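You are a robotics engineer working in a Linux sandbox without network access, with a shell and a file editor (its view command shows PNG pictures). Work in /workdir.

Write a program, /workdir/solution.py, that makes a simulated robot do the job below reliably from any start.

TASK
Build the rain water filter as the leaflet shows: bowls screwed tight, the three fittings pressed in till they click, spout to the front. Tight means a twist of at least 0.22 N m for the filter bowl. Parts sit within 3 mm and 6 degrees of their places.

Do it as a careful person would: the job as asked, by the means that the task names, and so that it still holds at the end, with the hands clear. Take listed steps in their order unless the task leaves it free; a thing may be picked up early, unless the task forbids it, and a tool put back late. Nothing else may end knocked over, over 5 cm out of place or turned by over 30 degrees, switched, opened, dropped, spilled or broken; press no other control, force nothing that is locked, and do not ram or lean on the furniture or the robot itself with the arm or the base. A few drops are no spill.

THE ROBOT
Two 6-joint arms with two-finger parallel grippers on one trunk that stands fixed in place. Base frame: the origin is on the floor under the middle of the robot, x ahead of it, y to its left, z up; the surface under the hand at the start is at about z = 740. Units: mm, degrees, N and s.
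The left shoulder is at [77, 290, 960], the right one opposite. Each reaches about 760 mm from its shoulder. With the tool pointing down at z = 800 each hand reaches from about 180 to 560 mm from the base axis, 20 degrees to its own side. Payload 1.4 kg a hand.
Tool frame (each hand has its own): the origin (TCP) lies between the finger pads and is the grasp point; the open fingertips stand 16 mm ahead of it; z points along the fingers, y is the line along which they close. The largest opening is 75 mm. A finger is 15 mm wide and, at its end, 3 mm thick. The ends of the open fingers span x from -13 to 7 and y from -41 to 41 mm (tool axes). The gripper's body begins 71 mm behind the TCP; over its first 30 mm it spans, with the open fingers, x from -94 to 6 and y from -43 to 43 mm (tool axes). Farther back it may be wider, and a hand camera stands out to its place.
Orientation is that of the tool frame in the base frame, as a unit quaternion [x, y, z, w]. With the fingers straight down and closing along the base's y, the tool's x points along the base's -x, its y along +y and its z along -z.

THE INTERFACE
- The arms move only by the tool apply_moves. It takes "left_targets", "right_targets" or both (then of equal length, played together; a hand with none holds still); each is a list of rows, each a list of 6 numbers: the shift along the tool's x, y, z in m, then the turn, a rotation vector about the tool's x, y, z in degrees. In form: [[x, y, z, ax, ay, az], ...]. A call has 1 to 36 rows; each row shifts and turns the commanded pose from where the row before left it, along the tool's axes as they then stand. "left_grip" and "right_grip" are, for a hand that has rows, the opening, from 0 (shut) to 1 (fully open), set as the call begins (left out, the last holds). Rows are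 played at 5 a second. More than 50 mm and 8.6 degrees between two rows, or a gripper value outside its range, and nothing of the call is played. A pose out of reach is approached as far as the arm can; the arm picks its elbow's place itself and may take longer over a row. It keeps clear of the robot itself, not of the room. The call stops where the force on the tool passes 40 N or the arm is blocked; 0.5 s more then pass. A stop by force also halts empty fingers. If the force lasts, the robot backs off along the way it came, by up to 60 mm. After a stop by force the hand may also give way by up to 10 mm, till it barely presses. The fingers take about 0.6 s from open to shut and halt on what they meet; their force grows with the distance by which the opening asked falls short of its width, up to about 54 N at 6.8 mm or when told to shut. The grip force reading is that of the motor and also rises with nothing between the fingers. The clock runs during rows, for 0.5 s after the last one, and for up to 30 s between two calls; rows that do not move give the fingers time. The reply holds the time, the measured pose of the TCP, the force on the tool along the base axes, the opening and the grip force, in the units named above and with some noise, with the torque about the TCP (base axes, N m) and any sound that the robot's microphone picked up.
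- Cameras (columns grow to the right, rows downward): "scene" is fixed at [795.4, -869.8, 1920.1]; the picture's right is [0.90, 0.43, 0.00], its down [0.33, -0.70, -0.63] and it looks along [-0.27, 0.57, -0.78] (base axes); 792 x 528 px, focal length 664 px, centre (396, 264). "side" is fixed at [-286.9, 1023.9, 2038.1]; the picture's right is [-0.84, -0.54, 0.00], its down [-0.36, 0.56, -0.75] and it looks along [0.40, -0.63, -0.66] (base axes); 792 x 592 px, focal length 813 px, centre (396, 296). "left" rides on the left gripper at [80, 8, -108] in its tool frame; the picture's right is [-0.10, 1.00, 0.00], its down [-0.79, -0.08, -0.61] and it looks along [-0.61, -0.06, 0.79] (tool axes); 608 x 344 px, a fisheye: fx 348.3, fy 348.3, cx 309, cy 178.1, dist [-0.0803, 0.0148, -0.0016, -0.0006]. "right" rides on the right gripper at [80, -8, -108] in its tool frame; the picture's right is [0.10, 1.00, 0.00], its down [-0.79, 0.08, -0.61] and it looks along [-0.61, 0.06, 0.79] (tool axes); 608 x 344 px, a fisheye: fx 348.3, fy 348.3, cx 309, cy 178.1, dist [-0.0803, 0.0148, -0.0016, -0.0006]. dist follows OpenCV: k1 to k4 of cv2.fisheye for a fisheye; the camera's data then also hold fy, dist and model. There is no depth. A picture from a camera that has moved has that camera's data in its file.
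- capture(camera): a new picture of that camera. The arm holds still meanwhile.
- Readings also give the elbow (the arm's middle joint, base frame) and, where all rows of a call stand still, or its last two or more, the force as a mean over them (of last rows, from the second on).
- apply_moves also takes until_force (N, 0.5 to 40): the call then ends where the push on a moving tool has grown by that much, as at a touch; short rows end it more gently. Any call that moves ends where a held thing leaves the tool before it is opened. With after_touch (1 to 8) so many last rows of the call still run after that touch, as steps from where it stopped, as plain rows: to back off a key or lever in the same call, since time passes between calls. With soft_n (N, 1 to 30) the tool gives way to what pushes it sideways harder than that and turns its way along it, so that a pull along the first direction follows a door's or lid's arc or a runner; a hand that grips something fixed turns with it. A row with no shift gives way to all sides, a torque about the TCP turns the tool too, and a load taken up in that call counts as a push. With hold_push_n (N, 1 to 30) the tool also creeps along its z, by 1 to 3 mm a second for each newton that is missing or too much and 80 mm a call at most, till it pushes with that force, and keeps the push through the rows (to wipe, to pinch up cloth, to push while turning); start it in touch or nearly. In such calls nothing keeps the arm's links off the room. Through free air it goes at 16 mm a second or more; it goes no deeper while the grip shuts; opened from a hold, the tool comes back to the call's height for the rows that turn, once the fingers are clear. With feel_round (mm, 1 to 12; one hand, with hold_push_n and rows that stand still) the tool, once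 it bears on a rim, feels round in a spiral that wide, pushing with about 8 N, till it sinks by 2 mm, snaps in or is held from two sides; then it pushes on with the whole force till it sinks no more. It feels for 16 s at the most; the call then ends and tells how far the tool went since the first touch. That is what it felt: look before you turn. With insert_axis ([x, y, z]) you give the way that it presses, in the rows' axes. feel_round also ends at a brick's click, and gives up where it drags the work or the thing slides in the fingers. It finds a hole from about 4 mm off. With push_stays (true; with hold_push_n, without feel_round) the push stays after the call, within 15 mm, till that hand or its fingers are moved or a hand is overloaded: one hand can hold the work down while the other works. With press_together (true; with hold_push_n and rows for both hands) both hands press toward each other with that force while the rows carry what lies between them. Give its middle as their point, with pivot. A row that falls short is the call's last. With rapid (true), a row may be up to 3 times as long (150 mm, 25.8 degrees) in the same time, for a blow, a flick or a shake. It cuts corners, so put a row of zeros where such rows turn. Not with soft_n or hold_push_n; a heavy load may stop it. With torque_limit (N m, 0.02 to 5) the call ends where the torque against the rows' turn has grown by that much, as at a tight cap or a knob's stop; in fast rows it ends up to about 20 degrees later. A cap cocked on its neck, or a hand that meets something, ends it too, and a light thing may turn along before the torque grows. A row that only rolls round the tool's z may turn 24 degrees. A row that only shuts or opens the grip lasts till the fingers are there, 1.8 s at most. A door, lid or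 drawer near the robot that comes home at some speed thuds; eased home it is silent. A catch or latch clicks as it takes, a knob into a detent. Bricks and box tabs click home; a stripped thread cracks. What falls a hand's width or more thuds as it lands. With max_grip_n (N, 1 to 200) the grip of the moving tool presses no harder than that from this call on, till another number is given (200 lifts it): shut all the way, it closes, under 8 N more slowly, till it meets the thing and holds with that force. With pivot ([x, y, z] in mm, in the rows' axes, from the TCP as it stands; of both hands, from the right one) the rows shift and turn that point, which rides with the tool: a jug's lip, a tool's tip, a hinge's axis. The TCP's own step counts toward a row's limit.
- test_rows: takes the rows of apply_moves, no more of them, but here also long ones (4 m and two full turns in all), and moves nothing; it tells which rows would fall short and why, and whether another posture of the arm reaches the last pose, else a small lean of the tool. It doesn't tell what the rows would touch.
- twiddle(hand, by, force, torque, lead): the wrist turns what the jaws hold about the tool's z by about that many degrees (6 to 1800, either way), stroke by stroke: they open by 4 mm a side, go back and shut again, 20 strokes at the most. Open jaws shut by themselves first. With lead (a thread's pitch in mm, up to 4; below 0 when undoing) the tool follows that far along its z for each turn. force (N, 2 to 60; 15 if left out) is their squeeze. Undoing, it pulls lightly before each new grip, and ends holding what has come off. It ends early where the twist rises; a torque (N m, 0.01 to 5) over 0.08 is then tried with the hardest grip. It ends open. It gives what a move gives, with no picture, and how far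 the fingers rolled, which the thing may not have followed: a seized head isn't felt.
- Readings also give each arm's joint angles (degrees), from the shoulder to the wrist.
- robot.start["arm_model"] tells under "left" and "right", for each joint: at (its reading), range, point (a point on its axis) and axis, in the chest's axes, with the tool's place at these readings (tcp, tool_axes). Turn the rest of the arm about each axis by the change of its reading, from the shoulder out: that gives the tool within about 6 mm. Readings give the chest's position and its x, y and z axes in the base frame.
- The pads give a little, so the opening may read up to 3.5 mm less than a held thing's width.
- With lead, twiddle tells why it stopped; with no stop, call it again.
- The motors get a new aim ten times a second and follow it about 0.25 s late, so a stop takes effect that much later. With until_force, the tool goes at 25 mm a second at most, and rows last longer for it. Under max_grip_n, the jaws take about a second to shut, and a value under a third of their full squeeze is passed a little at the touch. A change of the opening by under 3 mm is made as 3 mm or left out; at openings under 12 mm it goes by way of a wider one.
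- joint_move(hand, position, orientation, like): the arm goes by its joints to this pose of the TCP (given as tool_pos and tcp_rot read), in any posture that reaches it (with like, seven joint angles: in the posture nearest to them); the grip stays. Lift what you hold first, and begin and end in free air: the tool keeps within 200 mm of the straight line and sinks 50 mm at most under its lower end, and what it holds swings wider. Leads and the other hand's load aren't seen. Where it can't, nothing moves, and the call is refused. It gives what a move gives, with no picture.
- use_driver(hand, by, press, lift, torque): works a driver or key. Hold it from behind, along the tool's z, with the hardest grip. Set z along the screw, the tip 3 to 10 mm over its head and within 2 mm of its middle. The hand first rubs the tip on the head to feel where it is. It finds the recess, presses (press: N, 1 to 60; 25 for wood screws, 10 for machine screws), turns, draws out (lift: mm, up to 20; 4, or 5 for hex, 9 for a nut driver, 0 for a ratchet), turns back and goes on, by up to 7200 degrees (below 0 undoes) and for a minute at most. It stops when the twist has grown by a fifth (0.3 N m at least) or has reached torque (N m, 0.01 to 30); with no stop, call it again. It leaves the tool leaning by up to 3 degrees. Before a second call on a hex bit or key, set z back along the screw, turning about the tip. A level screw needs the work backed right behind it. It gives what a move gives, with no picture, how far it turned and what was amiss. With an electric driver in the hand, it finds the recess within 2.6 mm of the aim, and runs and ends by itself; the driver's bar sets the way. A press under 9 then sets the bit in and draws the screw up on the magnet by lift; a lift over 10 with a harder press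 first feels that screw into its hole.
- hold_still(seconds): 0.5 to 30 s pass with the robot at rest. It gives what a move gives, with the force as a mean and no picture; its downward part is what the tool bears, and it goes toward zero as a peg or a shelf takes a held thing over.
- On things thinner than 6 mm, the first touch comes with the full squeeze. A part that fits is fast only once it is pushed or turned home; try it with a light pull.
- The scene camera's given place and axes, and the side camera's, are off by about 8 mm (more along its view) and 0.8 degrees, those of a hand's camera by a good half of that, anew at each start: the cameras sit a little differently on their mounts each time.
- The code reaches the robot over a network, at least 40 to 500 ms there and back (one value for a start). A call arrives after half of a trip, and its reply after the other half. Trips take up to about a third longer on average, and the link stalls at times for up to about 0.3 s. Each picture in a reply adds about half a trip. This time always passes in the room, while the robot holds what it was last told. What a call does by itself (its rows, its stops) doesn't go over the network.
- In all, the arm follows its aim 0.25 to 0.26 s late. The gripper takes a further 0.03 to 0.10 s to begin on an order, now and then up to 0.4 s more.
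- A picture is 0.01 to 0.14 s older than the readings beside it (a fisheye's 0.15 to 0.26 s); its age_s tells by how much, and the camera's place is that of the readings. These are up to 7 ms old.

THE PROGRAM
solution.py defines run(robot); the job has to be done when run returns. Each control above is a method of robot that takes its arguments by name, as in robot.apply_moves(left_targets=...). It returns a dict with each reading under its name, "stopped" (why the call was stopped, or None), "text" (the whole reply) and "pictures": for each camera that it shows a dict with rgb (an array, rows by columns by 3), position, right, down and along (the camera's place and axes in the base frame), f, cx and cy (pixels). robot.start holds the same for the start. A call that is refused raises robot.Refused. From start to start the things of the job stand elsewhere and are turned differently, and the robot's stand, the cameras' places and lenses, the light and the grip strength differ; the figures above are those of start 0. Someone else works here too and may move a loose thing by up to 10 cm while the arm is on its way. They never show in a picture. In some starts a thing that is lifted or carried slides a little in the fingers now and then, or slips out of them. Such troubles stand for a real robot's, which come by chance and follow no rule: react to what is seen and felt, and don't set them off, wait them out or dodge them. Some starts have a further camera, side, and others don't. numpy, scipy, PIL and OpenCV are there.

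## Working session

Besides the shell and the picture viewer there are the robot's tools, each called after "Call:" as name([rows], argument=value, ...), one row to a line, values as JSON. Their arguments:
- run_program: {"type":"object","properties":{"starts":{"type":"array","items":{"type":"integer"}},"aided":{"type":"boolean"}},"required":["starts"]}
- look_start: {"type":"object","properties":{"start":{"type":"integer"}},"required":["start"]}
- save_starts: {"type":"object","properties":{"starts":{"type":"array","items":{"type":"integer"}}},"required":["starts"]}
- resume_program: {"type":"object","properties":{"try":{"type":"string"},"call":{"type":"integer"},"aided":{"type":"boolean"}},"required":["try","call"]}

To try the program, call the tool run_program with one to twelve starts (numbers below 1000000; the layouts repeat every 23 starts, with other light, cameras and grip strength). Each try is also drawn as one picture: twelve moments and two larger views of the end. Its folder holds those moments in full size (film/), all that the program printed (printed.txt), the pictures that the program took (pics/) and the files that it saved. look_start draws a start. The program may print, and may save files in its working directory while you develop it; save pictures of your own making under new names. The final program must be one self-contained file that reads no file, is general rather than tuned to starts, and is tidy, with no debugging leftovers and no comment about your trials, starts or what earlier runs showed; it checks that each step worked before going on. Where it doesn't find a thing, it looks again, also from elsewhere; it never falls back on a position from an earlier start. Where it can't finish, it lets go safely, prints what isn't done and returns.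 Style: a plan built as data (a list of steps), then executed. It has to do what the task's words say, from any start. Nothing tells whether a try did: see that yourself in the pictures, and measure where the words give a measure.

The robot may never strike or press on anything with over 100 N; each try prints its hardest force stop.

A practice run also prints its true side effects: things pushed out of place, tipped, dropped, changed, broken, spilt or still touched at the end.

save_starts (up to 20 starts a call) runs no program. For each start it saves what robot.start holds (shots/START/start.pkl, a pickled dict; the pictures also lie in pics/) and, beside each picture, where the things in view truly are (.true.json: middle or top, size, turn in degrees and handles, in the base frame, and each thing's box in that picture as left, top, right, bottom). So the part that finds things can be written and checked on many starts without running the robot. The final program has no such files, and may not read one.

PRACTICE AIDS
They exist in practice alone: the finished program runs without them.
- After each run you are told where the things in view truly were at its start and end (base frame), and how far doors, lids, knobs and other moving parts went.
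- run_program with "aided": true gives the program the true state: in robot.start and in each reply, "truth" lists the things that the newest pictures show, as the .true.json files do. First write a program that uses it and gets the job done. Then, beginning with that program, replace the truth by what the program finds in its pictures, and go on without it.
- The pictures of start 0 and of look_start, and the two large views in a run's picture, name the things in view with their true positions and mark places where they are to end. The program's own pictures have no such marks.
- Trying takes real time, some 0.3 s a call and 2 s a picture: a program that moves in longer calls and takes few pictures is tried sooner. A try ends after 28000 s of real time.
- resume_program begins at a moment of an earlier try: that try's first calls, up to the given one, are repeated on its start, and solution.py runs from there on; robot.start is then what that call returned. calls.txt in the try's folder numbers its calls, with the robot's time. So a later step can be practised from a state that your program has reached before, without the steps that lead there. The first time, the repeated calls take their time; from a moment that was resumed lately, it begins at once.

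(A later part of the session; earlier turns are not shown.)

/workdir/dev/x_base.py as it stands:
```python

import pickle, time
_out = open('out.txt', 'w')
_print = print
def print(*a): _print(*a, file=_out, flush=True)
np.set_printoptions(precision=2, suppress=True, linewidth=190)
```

```bash
cd /workdir; ls; wc -l src/*.py; cat mk.sh; ls runs | tail -20
```

```text
dev
mk.sh
pics
resume.sh
runs
shots
solution.py
src
src_ctx7
start0
v
   177 src/a_geometry.py
   157 src/b_shapes.py
   140 src/c_things.py
   348 src/d_vision.py
   160 src/dz_search.py
   187 src/e_arm.py
   270 src/f_cell.py
   221 src/g_plan.py
   583 src/h_work.py
  2243 total
#!/bin/bash
cd /workdir; cat src/*.py dev/x_base.py "$@" > solution.py; python3 -m py_compile solution.py && rm -rf __pycache__
036_start46
036_start47
036_start48
036_start50
036_start51
036_start52
036_start53
037_start47
038_start47
038_start50
038_start55
038_start56
038_start57
038_start58
038_start59
038_start60
038_start61
038_start62
038_start67
038_start68
```

```bash
cd /workdir; cat src/a_geometry.py src/b_shapes.py src/c_things.py
```

```text
"""Builds the rain water filter: seals, cartridges, bowls, then the three fittings.

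Lengths are in mm and angles in degrees. A pose is a 4 x 4 matrix; most helpers also take stacks of them.
"""
import contextlib
import functools
import itertools
import math
from dataclasses import dataclass

import cv2
import numpy as np
from scipy.spatial import ConvexHull
from scipy.spatial.transform import Rotation

TABLE = 740.0
UP = np.array([0.0, 0.0, 1.0])


class Trouble(Exception):
    """A step did not work out; it may be tried again."""


# ---------------------------------------------------------------- geometry

def norm(v):
    return np.linalg.norm(v, axis=-1)


def unit(v):
    return np.asarray(v, float) / (norm(v)[..., None] + 1e-12)


def wrap(angle):
    return (angle + 180) % 360 - 180


def shift(x, y=None, z=None):
    p = np.asarray(x, float) if y is None else np.stack(np.broadcast_arrays(x, y, z), -1)
    T = np.tile(np.eye(4), p.shape[:-1] + (1, 1))
    T[..., :3, 3] = p
    return T


def turn(axis, angle):
    a = np.radians(angle)
    i, j = (axis + 1) % 3, (axis + 2) % 3
    T = np.tile(np.eye(4), a.shape + (1, 1))
    T[..., i, i] = T[..., j, j] = np.cos(a)
    T[..., j, i] = np.sin(a)
    T[..., i, j] = -np.sin(a)
    return T


def rx(angle):
    return turn(0, angle)


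def ry(angle):
    return turn(1, angle)


def rz(angle):
    return turn(2, angle)


def inv(T):
    out = np.array(T, float)
    out[..., :3, :3] = np.swapaxes(T[..., :3, :3], -1, -2)
    out[..., :3, 3] = -np.einsum('...ij,...j->...i', out[..., :3, :3], T[..., :3, 3])
    return out


def apply(T, points):
    points = np.asarray(points, float)
    if points.ndim == 1:
        return T[..., :3, :3] @ points + T[..., :3, 3]
    return points @ np.swapaxes(T[..., :3, :3], -1, -2) + T[..., None, :3, 3]


def twist(x):
    """The pose for a shift and a rotation vector."""
    T = np.eye(4)
    T[:3, :3] = cv2.Rodrigues(np.radians(np.asarray(x[3:6], float)))[0]
    T[:3, 3] = x[:3]
    return T


def untwist(T):
    return np.r_[T[:3, 3], Rotation.from_matrix(T[:3, :3]).as_rotvec(degrees=True)]


def blend(A, B, share):
    return A @ twist(untwist(inv(A) @ B) * share)


def angle_between(a, b):
    return np.degrees(np.arccos(np.clip(np.sum(unit(a) * unit(b), -1), -1, 1)))


def heading(v):
    return np.degrees(np.arctan2(v[..., 1], v[..., 0]))


def frame(origin, z, x=(1.0, 0.0, 0.0)):
    """The pose at origin with this z axis and its x axis as near to x as can be."""
    z = unit(z)
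    y = np.cross(z, x)
    y = unit(y if norm(y) > 1e-6 else np.cross(z, (0.0, 0.6, 0.8)))
    T = shift(origin)
    T[:3, :3] = np.c_[np.cross(y, z), y, z]
    return T


def grid(*axes):
    return [a.ravel() for a in np.meshgrid(*axes, indexing='ij')]


# ---------------------------------------------------------------- kinematics

SIDE = {'left': 1.0, 'right': -1.0}
Q_LOW = np.array([-148.0, -88, 2, -88, 2, -118])
Q_HIGH = np.array([173.0, 118, 175, 88, 178, 118])
DOWN = ry(180.0)
WRIST = np.array([-44.0, 0.0, -166.3])


def links(hand, q):
    """The frames of the six joints and of the tool."""
    s = SIDE[hand]
    q = np.moveaxis(np.asarray(q, float), -1, 0)
    out = [shift(60, 300 * s, 960) @ rz(-s * q[0])]
    for move in (shift(20, 0, 0) @ ry(q[1]), shift(0, 0, 264) @ ry(q[2] - 90), shift(245, 0, 60) @ ry(q[3] - 90),
                 shift(0, 0, -74) @ rx(s * (q[4] - 90)), rz(s * q[5]), shift(WRIST) @ DOWN):
        out.append(out[-1] @ move)
    return out


def forward(hand, q):
    return links(hand, q)[-1]


def jacobian(hand, q):
    """The tool's shift (mm) and turn (rad) in the base axes for a radian of each joint."""
    s, L = SIDE[hand], np.array(links(hand, q))
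    axes = L[np.arange(6), :3, [2, 1, 1, 1, 0, 2]] * np.array([-s, 1, 1, 1, s, s])[:, None]
    return np.vstack([np.cross(axes, L[6, :3, 3] - L[:6, :3, 3]).T, axes.T])


def inverse(hand, T):
    """The joint angles for tool poses; not a number where they are out of reach."""
    s = SIDE[hand]
    w = apply(T, WRIST) - (60, 300 * s, 960)
    swing = heading(w)
    M = rz(-swing) @ T @ DOWN
    pitch = np.arctan2(M[..., 0, 2], M[..., 2, 2])
    r = norm(w[..., :2]) - 20 + 74 * np.sin(pitch)
    z = w[..., 2] + 74 * np.cos(pitch)
    upper, fore = 264.0, math.hypot(245, 60)
    c = (r * r + z * z - upper ** 2 - fore ** 2) / (2 * upper * fore)
    bend = np.arccos(np.where(np.abs(c) <= 1, c, np.nan))
    shoulder = np.degrees(np.arctan2(r, z) - np.arctan2(fore * np.sin(bend), upper + fore * np.cos(bend)))
    elbow = np.degrees(bend + math.atan2(60, 245))
    return np.stack([-s * swing, shoulder, elbow, wrap(np.degrees(pitch) + 180 - shoulder - elbow),
                     90 - s * np.degrees(np.arcsin(np.clip(M[..., 1, 2], -1, 1))),
                     s * np.degrees(np.arctan2(M[..., 1, 0], M[..., 1, 1]))], -1)


def leeway(q):
    """How far a posture is from a joint's end or the stretched elbow."""
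    room = np.minimum(np.minimum(q - Q_LOW, Q_HIGH - q).min(-1), (q[..., 2] - 25) / 2)
    return np.nan_to_num(room, nan=-99.0)


def tool_pose(point, azimuth, tilt):
    """Fingers closing level, pointing down and by tilt towards the azimuth."""
    return shift(point) @ rz(azimuth) @ ry(-np.asarray(tilt, float)) @ DOWN


# ---------------------------------------------------------------- shapes

class Piece:
    """A convex piece of a thing, with its colour."""

    def __init__(self, colour, points):
        self.colour = colour
        self.points = np.asarray(points, float)
        hull = ConvexHull(self.points)
        _, first, face = np.unique(np.round(hull.equations, 3) + 0.0, axis=0, return_index=True, return_inverse=True)
        face = face.ravel()
        self.normals, self.offsets = hull.equations[first, :3], hull.equations[first, 3]
        self.edges = np.array([(*np.delete(corners, k), face[i], face[j])
                               for i, corners in enumerate(hull.simplices)
                               for k, j in enumerate(hull.neighbors[i]) if face[i] < face[j]])
        self.middle = self.points.mean(0)
        self.radius = norm(self.points - self.middle).max()

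    def hit(self, eye, rays):
        """The distance along each ray to the piece; infinite where the ray misses it."""
        out = np.full(len(rays), np.inf)
        to = self.middle - eye
        near = np.nonzero(to @ to - (rays @ to) ** 2 < self.radius ** 2)[0]
        if len(near):
            slope = rays[near] @ self.normals.T
            t = -(self.normals @ eye + self.offsets) / np.where(np.abs(slope) < 1e-9, 1e-9, slope)
            enter = np.where(slope < 0, t, 0).max(1)
            leave = np.where(slope >= 0, t, np.inf).min(1)
            out[near] = np.where(enter < leave, enter, np.inf)
        return out

    def rim(self, eye):
        """The edges that make up the silhouette: their first ends and their spans."""
        facing = self.normals @ eye + self.offsets > 0
        e = self.edges[facing[self.edges[:, 2]] != facing[self.edges[:, 3]]]
        return self.points[e[:, 0]], self.points[e[:, 1]] - self.points[e[:, 0]]

    def outline(self, eye, spacing):
        """Evenly spaced points of the silhouette, with the way out at each."""
        start, span = self.rim(eye)
        length = norm(span)
        ends = np.cumsum(length)
        s = np.arange(spacing / 2, length.sum(), spacing)
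        k = np.searchsorted(ends, s)
        points = start[k] + span[k] * (1 - (ends[k] - s) / length[k])[:, None]
        out = unit(np.cross(span[k], points - eye))
        return points, out * np.sign(np.sum(out * (points - self.middle), 1))[:, None]

    def polygon(self, eye):
        """The silhouette's points in their order."""
        start, span = self.rim(eye)
        shares = np.linspace(0, 1, 2 + int(self.radius / norm(self.middle - eye) * 10))
        points = (start + span * shares[:, None, None]).reshape(-1, 3)
        return points[np.argsort(heading(apply(inv(frame(eye, self.middle - eye)), points)))]


def prism(colour, radius, low, high, top=None, at=(0, 0), sides=24):
    a = np.radians(np.arange(sides) * 360 / sides)
    ring = np.c_[np.cos(a), np.sin(a)] * (1 if sides < 12 else 1 + (math.pi / sides) ** 2 / 3)
    return Piece(colour, [[*(p * r + at), z] for r, z in ((radius, low), (top or radius, high)) for p in ring])


def block(colour, xs, ys, zs):
    return Piece(colour, np.transpose(grid(xs, ys, zs)))


def bar(colour, radius, a, b):
    return Piece(colour, apply(frame(a, np.subtract(b, a), (0, 1, 0)), prism(colour, radius, 0, math.dist(a, b), sides=12).points))


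def hoop(colour, radius, cord, count=18):
    section = apply(shift(radius * (1 + (math.pi / count) ** 2 / 3), 0, cord) @ ry(np.arange(0.0, 360, 45)), (1.03 * cord, 0, 0))
    return [Piece(colour, np.vstack(apply(rz(360 / count * np.array([k, k + 1])), section))) for k in range(count)]


def first_hit(scene, rays):
    """For rays from a camera and (pieces, pose in the camera) pairs: number, colour and distance of the nearest piece."""
    colours, reach = ['table'], [np.full(len(rays), 1e8)]
    for pieces, T in scene:
        eye, local = inv(T)[:3, 3], rays @ T[:3, :3]
        colours += [p.colour for p in pieces]
        reach += [p.hit(eye, local) for p in pieces]
    nearest = np.argmin(reach, 0)
    return nearest - 1, np.array(colours)[nearest], np.min(reach, 0)


class Lens:
    def __init__(self, picture):
        self.size = np.array(picture['rgb'].shape[1::-1])
        self.focal = np.array([picture['f'], picture.get('fy', picture['f'])])
        self.centre = np.array([picture['cx'], picture['cy']]) - 0.5
        self.angles = np.linspace(0, 1.4, 1500)
        if picture.get('model') == 'fisheye':
            self.radii = self.angles * np.polyval([*picture['dist'][::-1], 1], self.angles ** 2)
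        else:
            self.radii = np.tan(self.angles)

    def project(self, points):
        r = np.maximum(norm(points[..., :2]), 1e-9)
        angle = np.arctan2(r, points[..., 2])
        d = np.interp(angle, self.angles, self.radii) + np.maximum(angle - self.angles[-1], 0)
        return points[..., :2] * (d / r)[..., None] * self.focal + self.centre

    def rays(self, pixels):
        m = (np.asarray(pixels, float) - self.centre) / self.focal
        d = np.maximum(norm(m), 1e-9)
        angle = np.interp(d, self.radii, self.angles)
        return np.concatenate([m * (np.sin(angle) / d)[..., None], np.cos(angle)[..., None]], -1)

    def inside(self, pixels, border=0):
        return ((pixels >= border) & (pixels <= self.size - 1 - border)).all(-1)

    def borders(self, pieces, T, others=(), spacing=4.0):
        """The colour borders that a thing at T shows: points, normals in the picture, colours inside and outside."""
        eye = inv(T)[:3, 3]
        parts = [p.outline(eye, spacing * norm(p.middle - eye) / self.focal[0]) for p in pieces]
        owner = np.repeat(np.arange(len(parts)), [len(p[0]) for p in parts])
        points, out = (np.vstack(a) for a in zip(*parts))
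        seen, out = apply(T, points), out @ T[:3, :3].T
        pixels = self.project(seen)
        along = self.project(seen + 0.1 * np.cross(out, unit(seen))) - pixels
        normals = unit(along[:, ::-1] * (1, -1))
        normals *= np.sign(np.sum(normals * (self.project(seen + 0.1 * out) - pixels), 1))[:, None]
        keep = self.inside(pixels, 4)
        points, owner, pixels, normals = points[keep], owner[keep], pixels[keep], normals[keep]
        probes = np.vstack([pixels + d * normals for d in (-0.4, -2, 0.4, 2)])
        number, colour, _ = (a.reshape(4, -1) for a in first_hit([(pieces, T), *others], self.rays(probes)))
        keep = (number[0] == owner) & (colour[0] == colour[1]) & (colour[2] == colour[3]) & (colour[0] != colour[2])
        return points[keep], normals[keep], colour[0][keep], colour[2][keep]


def sample(image, pixels):
    u, v = np.moveaxis(pixels.astype(np.float32), -1, 0)
    return cv2.remap(image, u.copy(), v.copy(), cv2.INTER_LINEAR, borderMode=cv2.BORDER_REPLICATE)


def pick(image, pixels):
    u, v = np.moveaxis(np.clip(np.round(pixels), 0, np.array(image.shape[1::-1]) - 1).astype(int), -1, 0)
    return image[v, u]


def ramp(x, low, high):
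    return np.clip((x - low) / (high - low), 0, 1).astype(np.float32)


def stated_pose(picture):
    u, _, v = np.linalg.svd(np.transpose([picture['right'], picture['down'], picture['along']]))
    T = shift(picture['position'])
    T[:3, :3] = u @ v
    return T


def nominal_mount(hand):
    s = SIDE[hand]
    return frame((80, 8 * s, -108), (-0.606, -0.0625 * s, 0.793), (-0.1028 * s, 1, 0))


# ---------------------------------------------------------------- the things

DECK = 32.8
PORT_TOP = 45.9
NECK_TOP = DECK + 14
NECKS = (85.0, -10.0, -105.0)
PORTS = {'hose tail': 197.0, 'gauge': 150.0, 'spout': -178.0}
LABEL_OFFSET, LABEL_HEIGHT = 27.5, 18.1


def manifold_pieces():
    body = Piece('blue', [[x * (42 - a), y * (215 - b), z] for x in (1, -1) for y in (1, -1) for a, b, z in
                          ((0, 3, 2), (3, 0, 2), (0, 3, DECK - 3), (3, 0, DECK - 3), (3, 3, DECK))])
    pieces = [body, block('plate', (-52, 52), (-218, 218), (0, 2))]
    for y in PORTS.values():
        pieces += [prism('grey', 10.9, DECK - 1, PORT_TOP, at=(0, y)),
                   prism('hole', 4.9, PORT_TOP, PORT_TOP + 0.05, at=(0, y), sides=16)]
    for y, colour in zip(NECKS, ('white', 'black', 'orange')):
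        pieces += [prism('blue', 23, DECK - 1, NECK_TOP, at=(0, y)),
                   block(colour, (-42.05, -42), y + LABEL_OFFSET + np.array([-6.45, 6.45]), (9.7, 26.6))]
    return pieces


@dataclass(eq=False)
class Kind:
    """A sort of thing. Its origin is the middle of its foot, and z is its axis.

    A rest is a way of standing or lying: a turn, a height over the table, and the heights over that of the level
    slices that show it best. A grip is a height on the axis, the point of the tool that goes there, and its drawback.
    A wayside is a turn in which it may be put down on the table for a new grasp, and its drawback.
    Blur is the room that a flat piece seems to fill in the slices.
    """
    name: str
    pieces: list
    rests: list = ()
    round: bool = True
    width: float = 0.0
    grips: list = ()
    waysides: list = ((np.eye(4), 0),)
    blur: list = ()

    def __post_init__(self):
        points = np.vstack([np.linspace(p.points[a], p.points[b], int(math.dist(p.points[a], p.points[b]) / 8) + 2)
                            for p in self.pieces for a, b in p.edges[:, :2]])
        self.skin = points[np.unique(np.round(points / 7), axis=0, return_index=True)[1]]
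        self.corners = np.vstack([p.points for p in self.pieces])
        self.middle = (points.min(0) + points.max(0)) / 2
        self.radius = norm(points - self.middle).max()

    def resting(self, turned, on=0.0):
        """The pose for this turn, with the middle over the origin and the lowest point at a height over the table."""
        middle = apply(turned, self.middle)
        return shift(-middle[0], -middle[1], TABLE + on - apply(turned, self.corners)[:, 2].min()) @ turned

    def tidy(self, pose):
        """The pose with its axis as in a rest, if it is close to one; a round thing is spun to a level y axis."""
        axis, middle = pose[:3, 2], apply(pose, self.middle)
        off = min((angle_between(turned[:3, 2], UP) - angle_between(axis, UP) for turned, _, _ in self.rests), key=abs)
        if abs(off) < (10 if self is GAUGE else 5) and (self.round or abs(axis[2]) < 0.5):
            pose = shift(middle) @ twist(np.r_[0, 0, 0, off * unit(np.cross(UP, axis))]) @ shift(-middle) @ pose
        return frame(pose[:3, 3], pose[:3, 2], pose[:3, 0] if abs(pose[2, 2]) > 0.999 else UP) if self.round else pose


UPRIGHT, LYING, UPSIDE_DOWN = np.eye(4), ry(90.0), ry(180.0)
HOLES = (-63.3, 0.0, 63.3)
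HOLDER_TOP, STEM = 22.0, 12.0


def cartridge(name, colour):
    return Kind(name, [prism(colour, 17.6, 0, 82), prism('bore', 5.5, 82, 82.05, sides=12)],
                [(UPRIGHT, 0, (75,)), (UPRIGHT, 0, (28,)), (LYING, 0, (18,))], width=36, grips=[(66, (-3, 0, 2), 0), (60, (0, 0, 7), 0.5)],
                waysides=[(UPRIGHT, 0), (LYING, 3)])


MANIFOLD = Kind('manifold', manifold_pieces(), round=False)
LEAFLET = Kind('leaflet', [Piece('white', [[x + d, y, z] for x, z in ((-96.5, 0), (54, 267)) for y in (-210, 210) for d in (0, 12)])],
               [(UPRIGHT, 0, (12, 40))], round=False)
SEAL_REST = Kind('seal rest', [block('wood', (-35, 35), (-135, 135), (0, 8))] +
                 [block('wood', (x - 3, x + 3), (-125, 125), (8, 16)) for x in (-12, 12)], [(UPRIGHT, 0, (6,))], round=False)
HOLDER = Kind('fittings holder', [block('wood', (-25, 25), (-95, 95), (0, HOLDER_TOP))] +
              [prism('hole', 5.2, HOLDER_TOP, HOLDER_TOP + 0.05, at=(0, y), sides=12) for y in HOLES],
              [(UPRIGHT, 0, (18,))], round=False)
SEAL = Kind('seal', hoop('red', 26.6, 2.8), [(UPRIGHT, 16, (3,)), (UPRIGHT, 0, (3,))],
            width=5.5, grips=[(2.8, (-0.5, y, 12), 0) for y in (26.4, -26.4)])
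CARTRIDGES = {'white': cartridge('pleated cartridge', 'white'), 'black': cartridge('carbon cartridge', 'black'),
              'orange': cartridge('resin cartridge', 'orange')}
BOWL = Kind('bowl', [prism('blue', 29.6, 1.5, 11.5), prism('glass', 27.9, 0, 80.5), prism('glass', 27.9, 80.5, 85.5, top=21),
                     prism('blue', 16.1, 85.5, 98.6)], [(UPRIGHT, 0, (6, 70, 93)), (ry(91.0), 0, (34, 55))],
            width=56, grips=[(56, (-3, 0, 2), 0), (68, (-4, 0, 0), 0.5), (72, (0, 0, 7), 1.5), (56, (0, 0, 10), 3)],
            waysides=[(UPRIGHT, 0), (ry(91.0), 3)])
HOSE_TAIL = Kind('hose tail', [prism('brass', 4.6, 0.4, STEM), prism('brass', 9.7, STEM, 25.6), prism('brass', 5.9, 25.6, 47.3, top=5.2)],
                 [(LYING, 0, (12,)), (UPRIGHT, 0, (24, 40))], width=20,
                 grips=[(21.5, (0, 0, 9), 0), (21.5, (0, 0, 11), 0.4)], waysides=[(LYING, 0)])
BARB = Kind("hose tail's barb", HOSE_TAIL.pieces, width=12, grips=[(35, (0, 0, 9), 0), (37, (0, 0, 9), 0.3)])
GAUGE = Kind('gauge', [prism('brass', 4.7, 0.4, STEM), prism('brass', 7.3, STEM, 25.5), prism('steel', 18, 25.5, 40),
                       prism('white', 16.8, 40, 40.05)],
             [(UPRIGHT, 0, (40,)), (UPSIDE_DOWN, 0, (18, 34)), (ry(155.0), 0, (28, 40)), (LYING, 0, (18,)), (ry(61.5), 0, (7, 19))],
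             width=36, grips=[(33, (-1, 0, 6), 0), (31, (0, 0, 10), 0.6)], waysides=[(ry(61.5), 0), (LYING, 1)],
             blur=[prism('white', 15, 28, 52)])
SPOUT = Kind('spout', [prism('white', 4.7, 0, STEM), prism('white', 10.5, STEM, 50), bar('chrome', 4.2, (10, 0, 44), (41.7, 0, 44)),
                       bar('chrome', 4.2, (40.7, 0, 44.7), (46.2, 0, 37.5)), bar('chrome', 4.2, (46, 0, 38.5), (46.7, 0, 26.5))],
             [(UPRIGHT, HOLDER_TOP - STEM, (45,)), (UPRIGHT, 0, (40,)), (rx(90.0) @ rz(-8.0), 0, (9,)), (rx(-90.0) @ rz(8.0), 0, (9,))],
             round=False, width=21, grips=[(34, (-1, 0, 5), 0), (26, (0, 0, 9), 0.3), (23, (0, 0, 11), 0.6), (17, (0, 0, 11), 1.2)],
             waysides=[(rx(90.0) @ rz(-8.0), 0), (rx(-90.0) @ rz(8.0), 0)])
FIRM = {MANIFOLD: DECK, SEAL_REST: 16.0, HOLDER: HOLDER_TOP}


# Each row is a section of a finger: z, its two ends in x, then how far it stands out inside and outside at these ends.
FINGER = np.array([[16, 6.7, -5.4, 0.06, 0.03, 2.85, 2.5], [-9.6, 6.4, -26.1, 0.08, 0.37, 7.4, 4],
                   [-48, 8, -63.4, 2.2, 3.6, 21.35, 10], [-60, 9.7, -92, 4, 2.1, 23.35, 20]])


def finger_sections(opening):
    """The corners of both fingers, by finger, section and corner."""
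    return np.array([[[[x, side * (opening / 2 + y), z] for x, y in ((near, a), (far, b), (far, d), (near, c))]
                      for z, near, far, a, b, c, d in FINGER] for side in (1, -1)])


def gripper_pieces(opening):
    fingers = [Piece('dark', f[k:k + 2].reshape(-1, 3)) for f in finger_sections(opening) for k in range(3)]
    half = max(opening / 2 + 27, 52)
    return fingers + [block('dark', (-93, 11), (-half, half), (-75, -57))]


@dataclass
class Seat:
    """Heights of a part's foot on the manifold: clear of all, at the rim of its hole, let go, loose, and home."""
    clear: float
    rim: float
    release: float
    loose: float
    home: float


SEATS = {SEAL: Seat(NECK_TOP + 35, NECK_TOP, NECK_TOP, DECK, DECK),
         BOWL: Seat(DECK + 102, NECK_TOP, NECK_TOP, NECK_TOP, NECK_TOP - 9.3),
         **dict.fromkeys(CARTRIDGES.values(), Seat(NECK_TOP + 30, NECK_TOP, DECK, DECK, DECK)),
         **dict.fromkeys((HOSE_TAIL, GAUGE, SPOUT), Seat(PORT_TOP + 25, PORT_TOP, PORT_TOP - 9, PORT_TOP - 9, PORT_TOP - STEM))}
```

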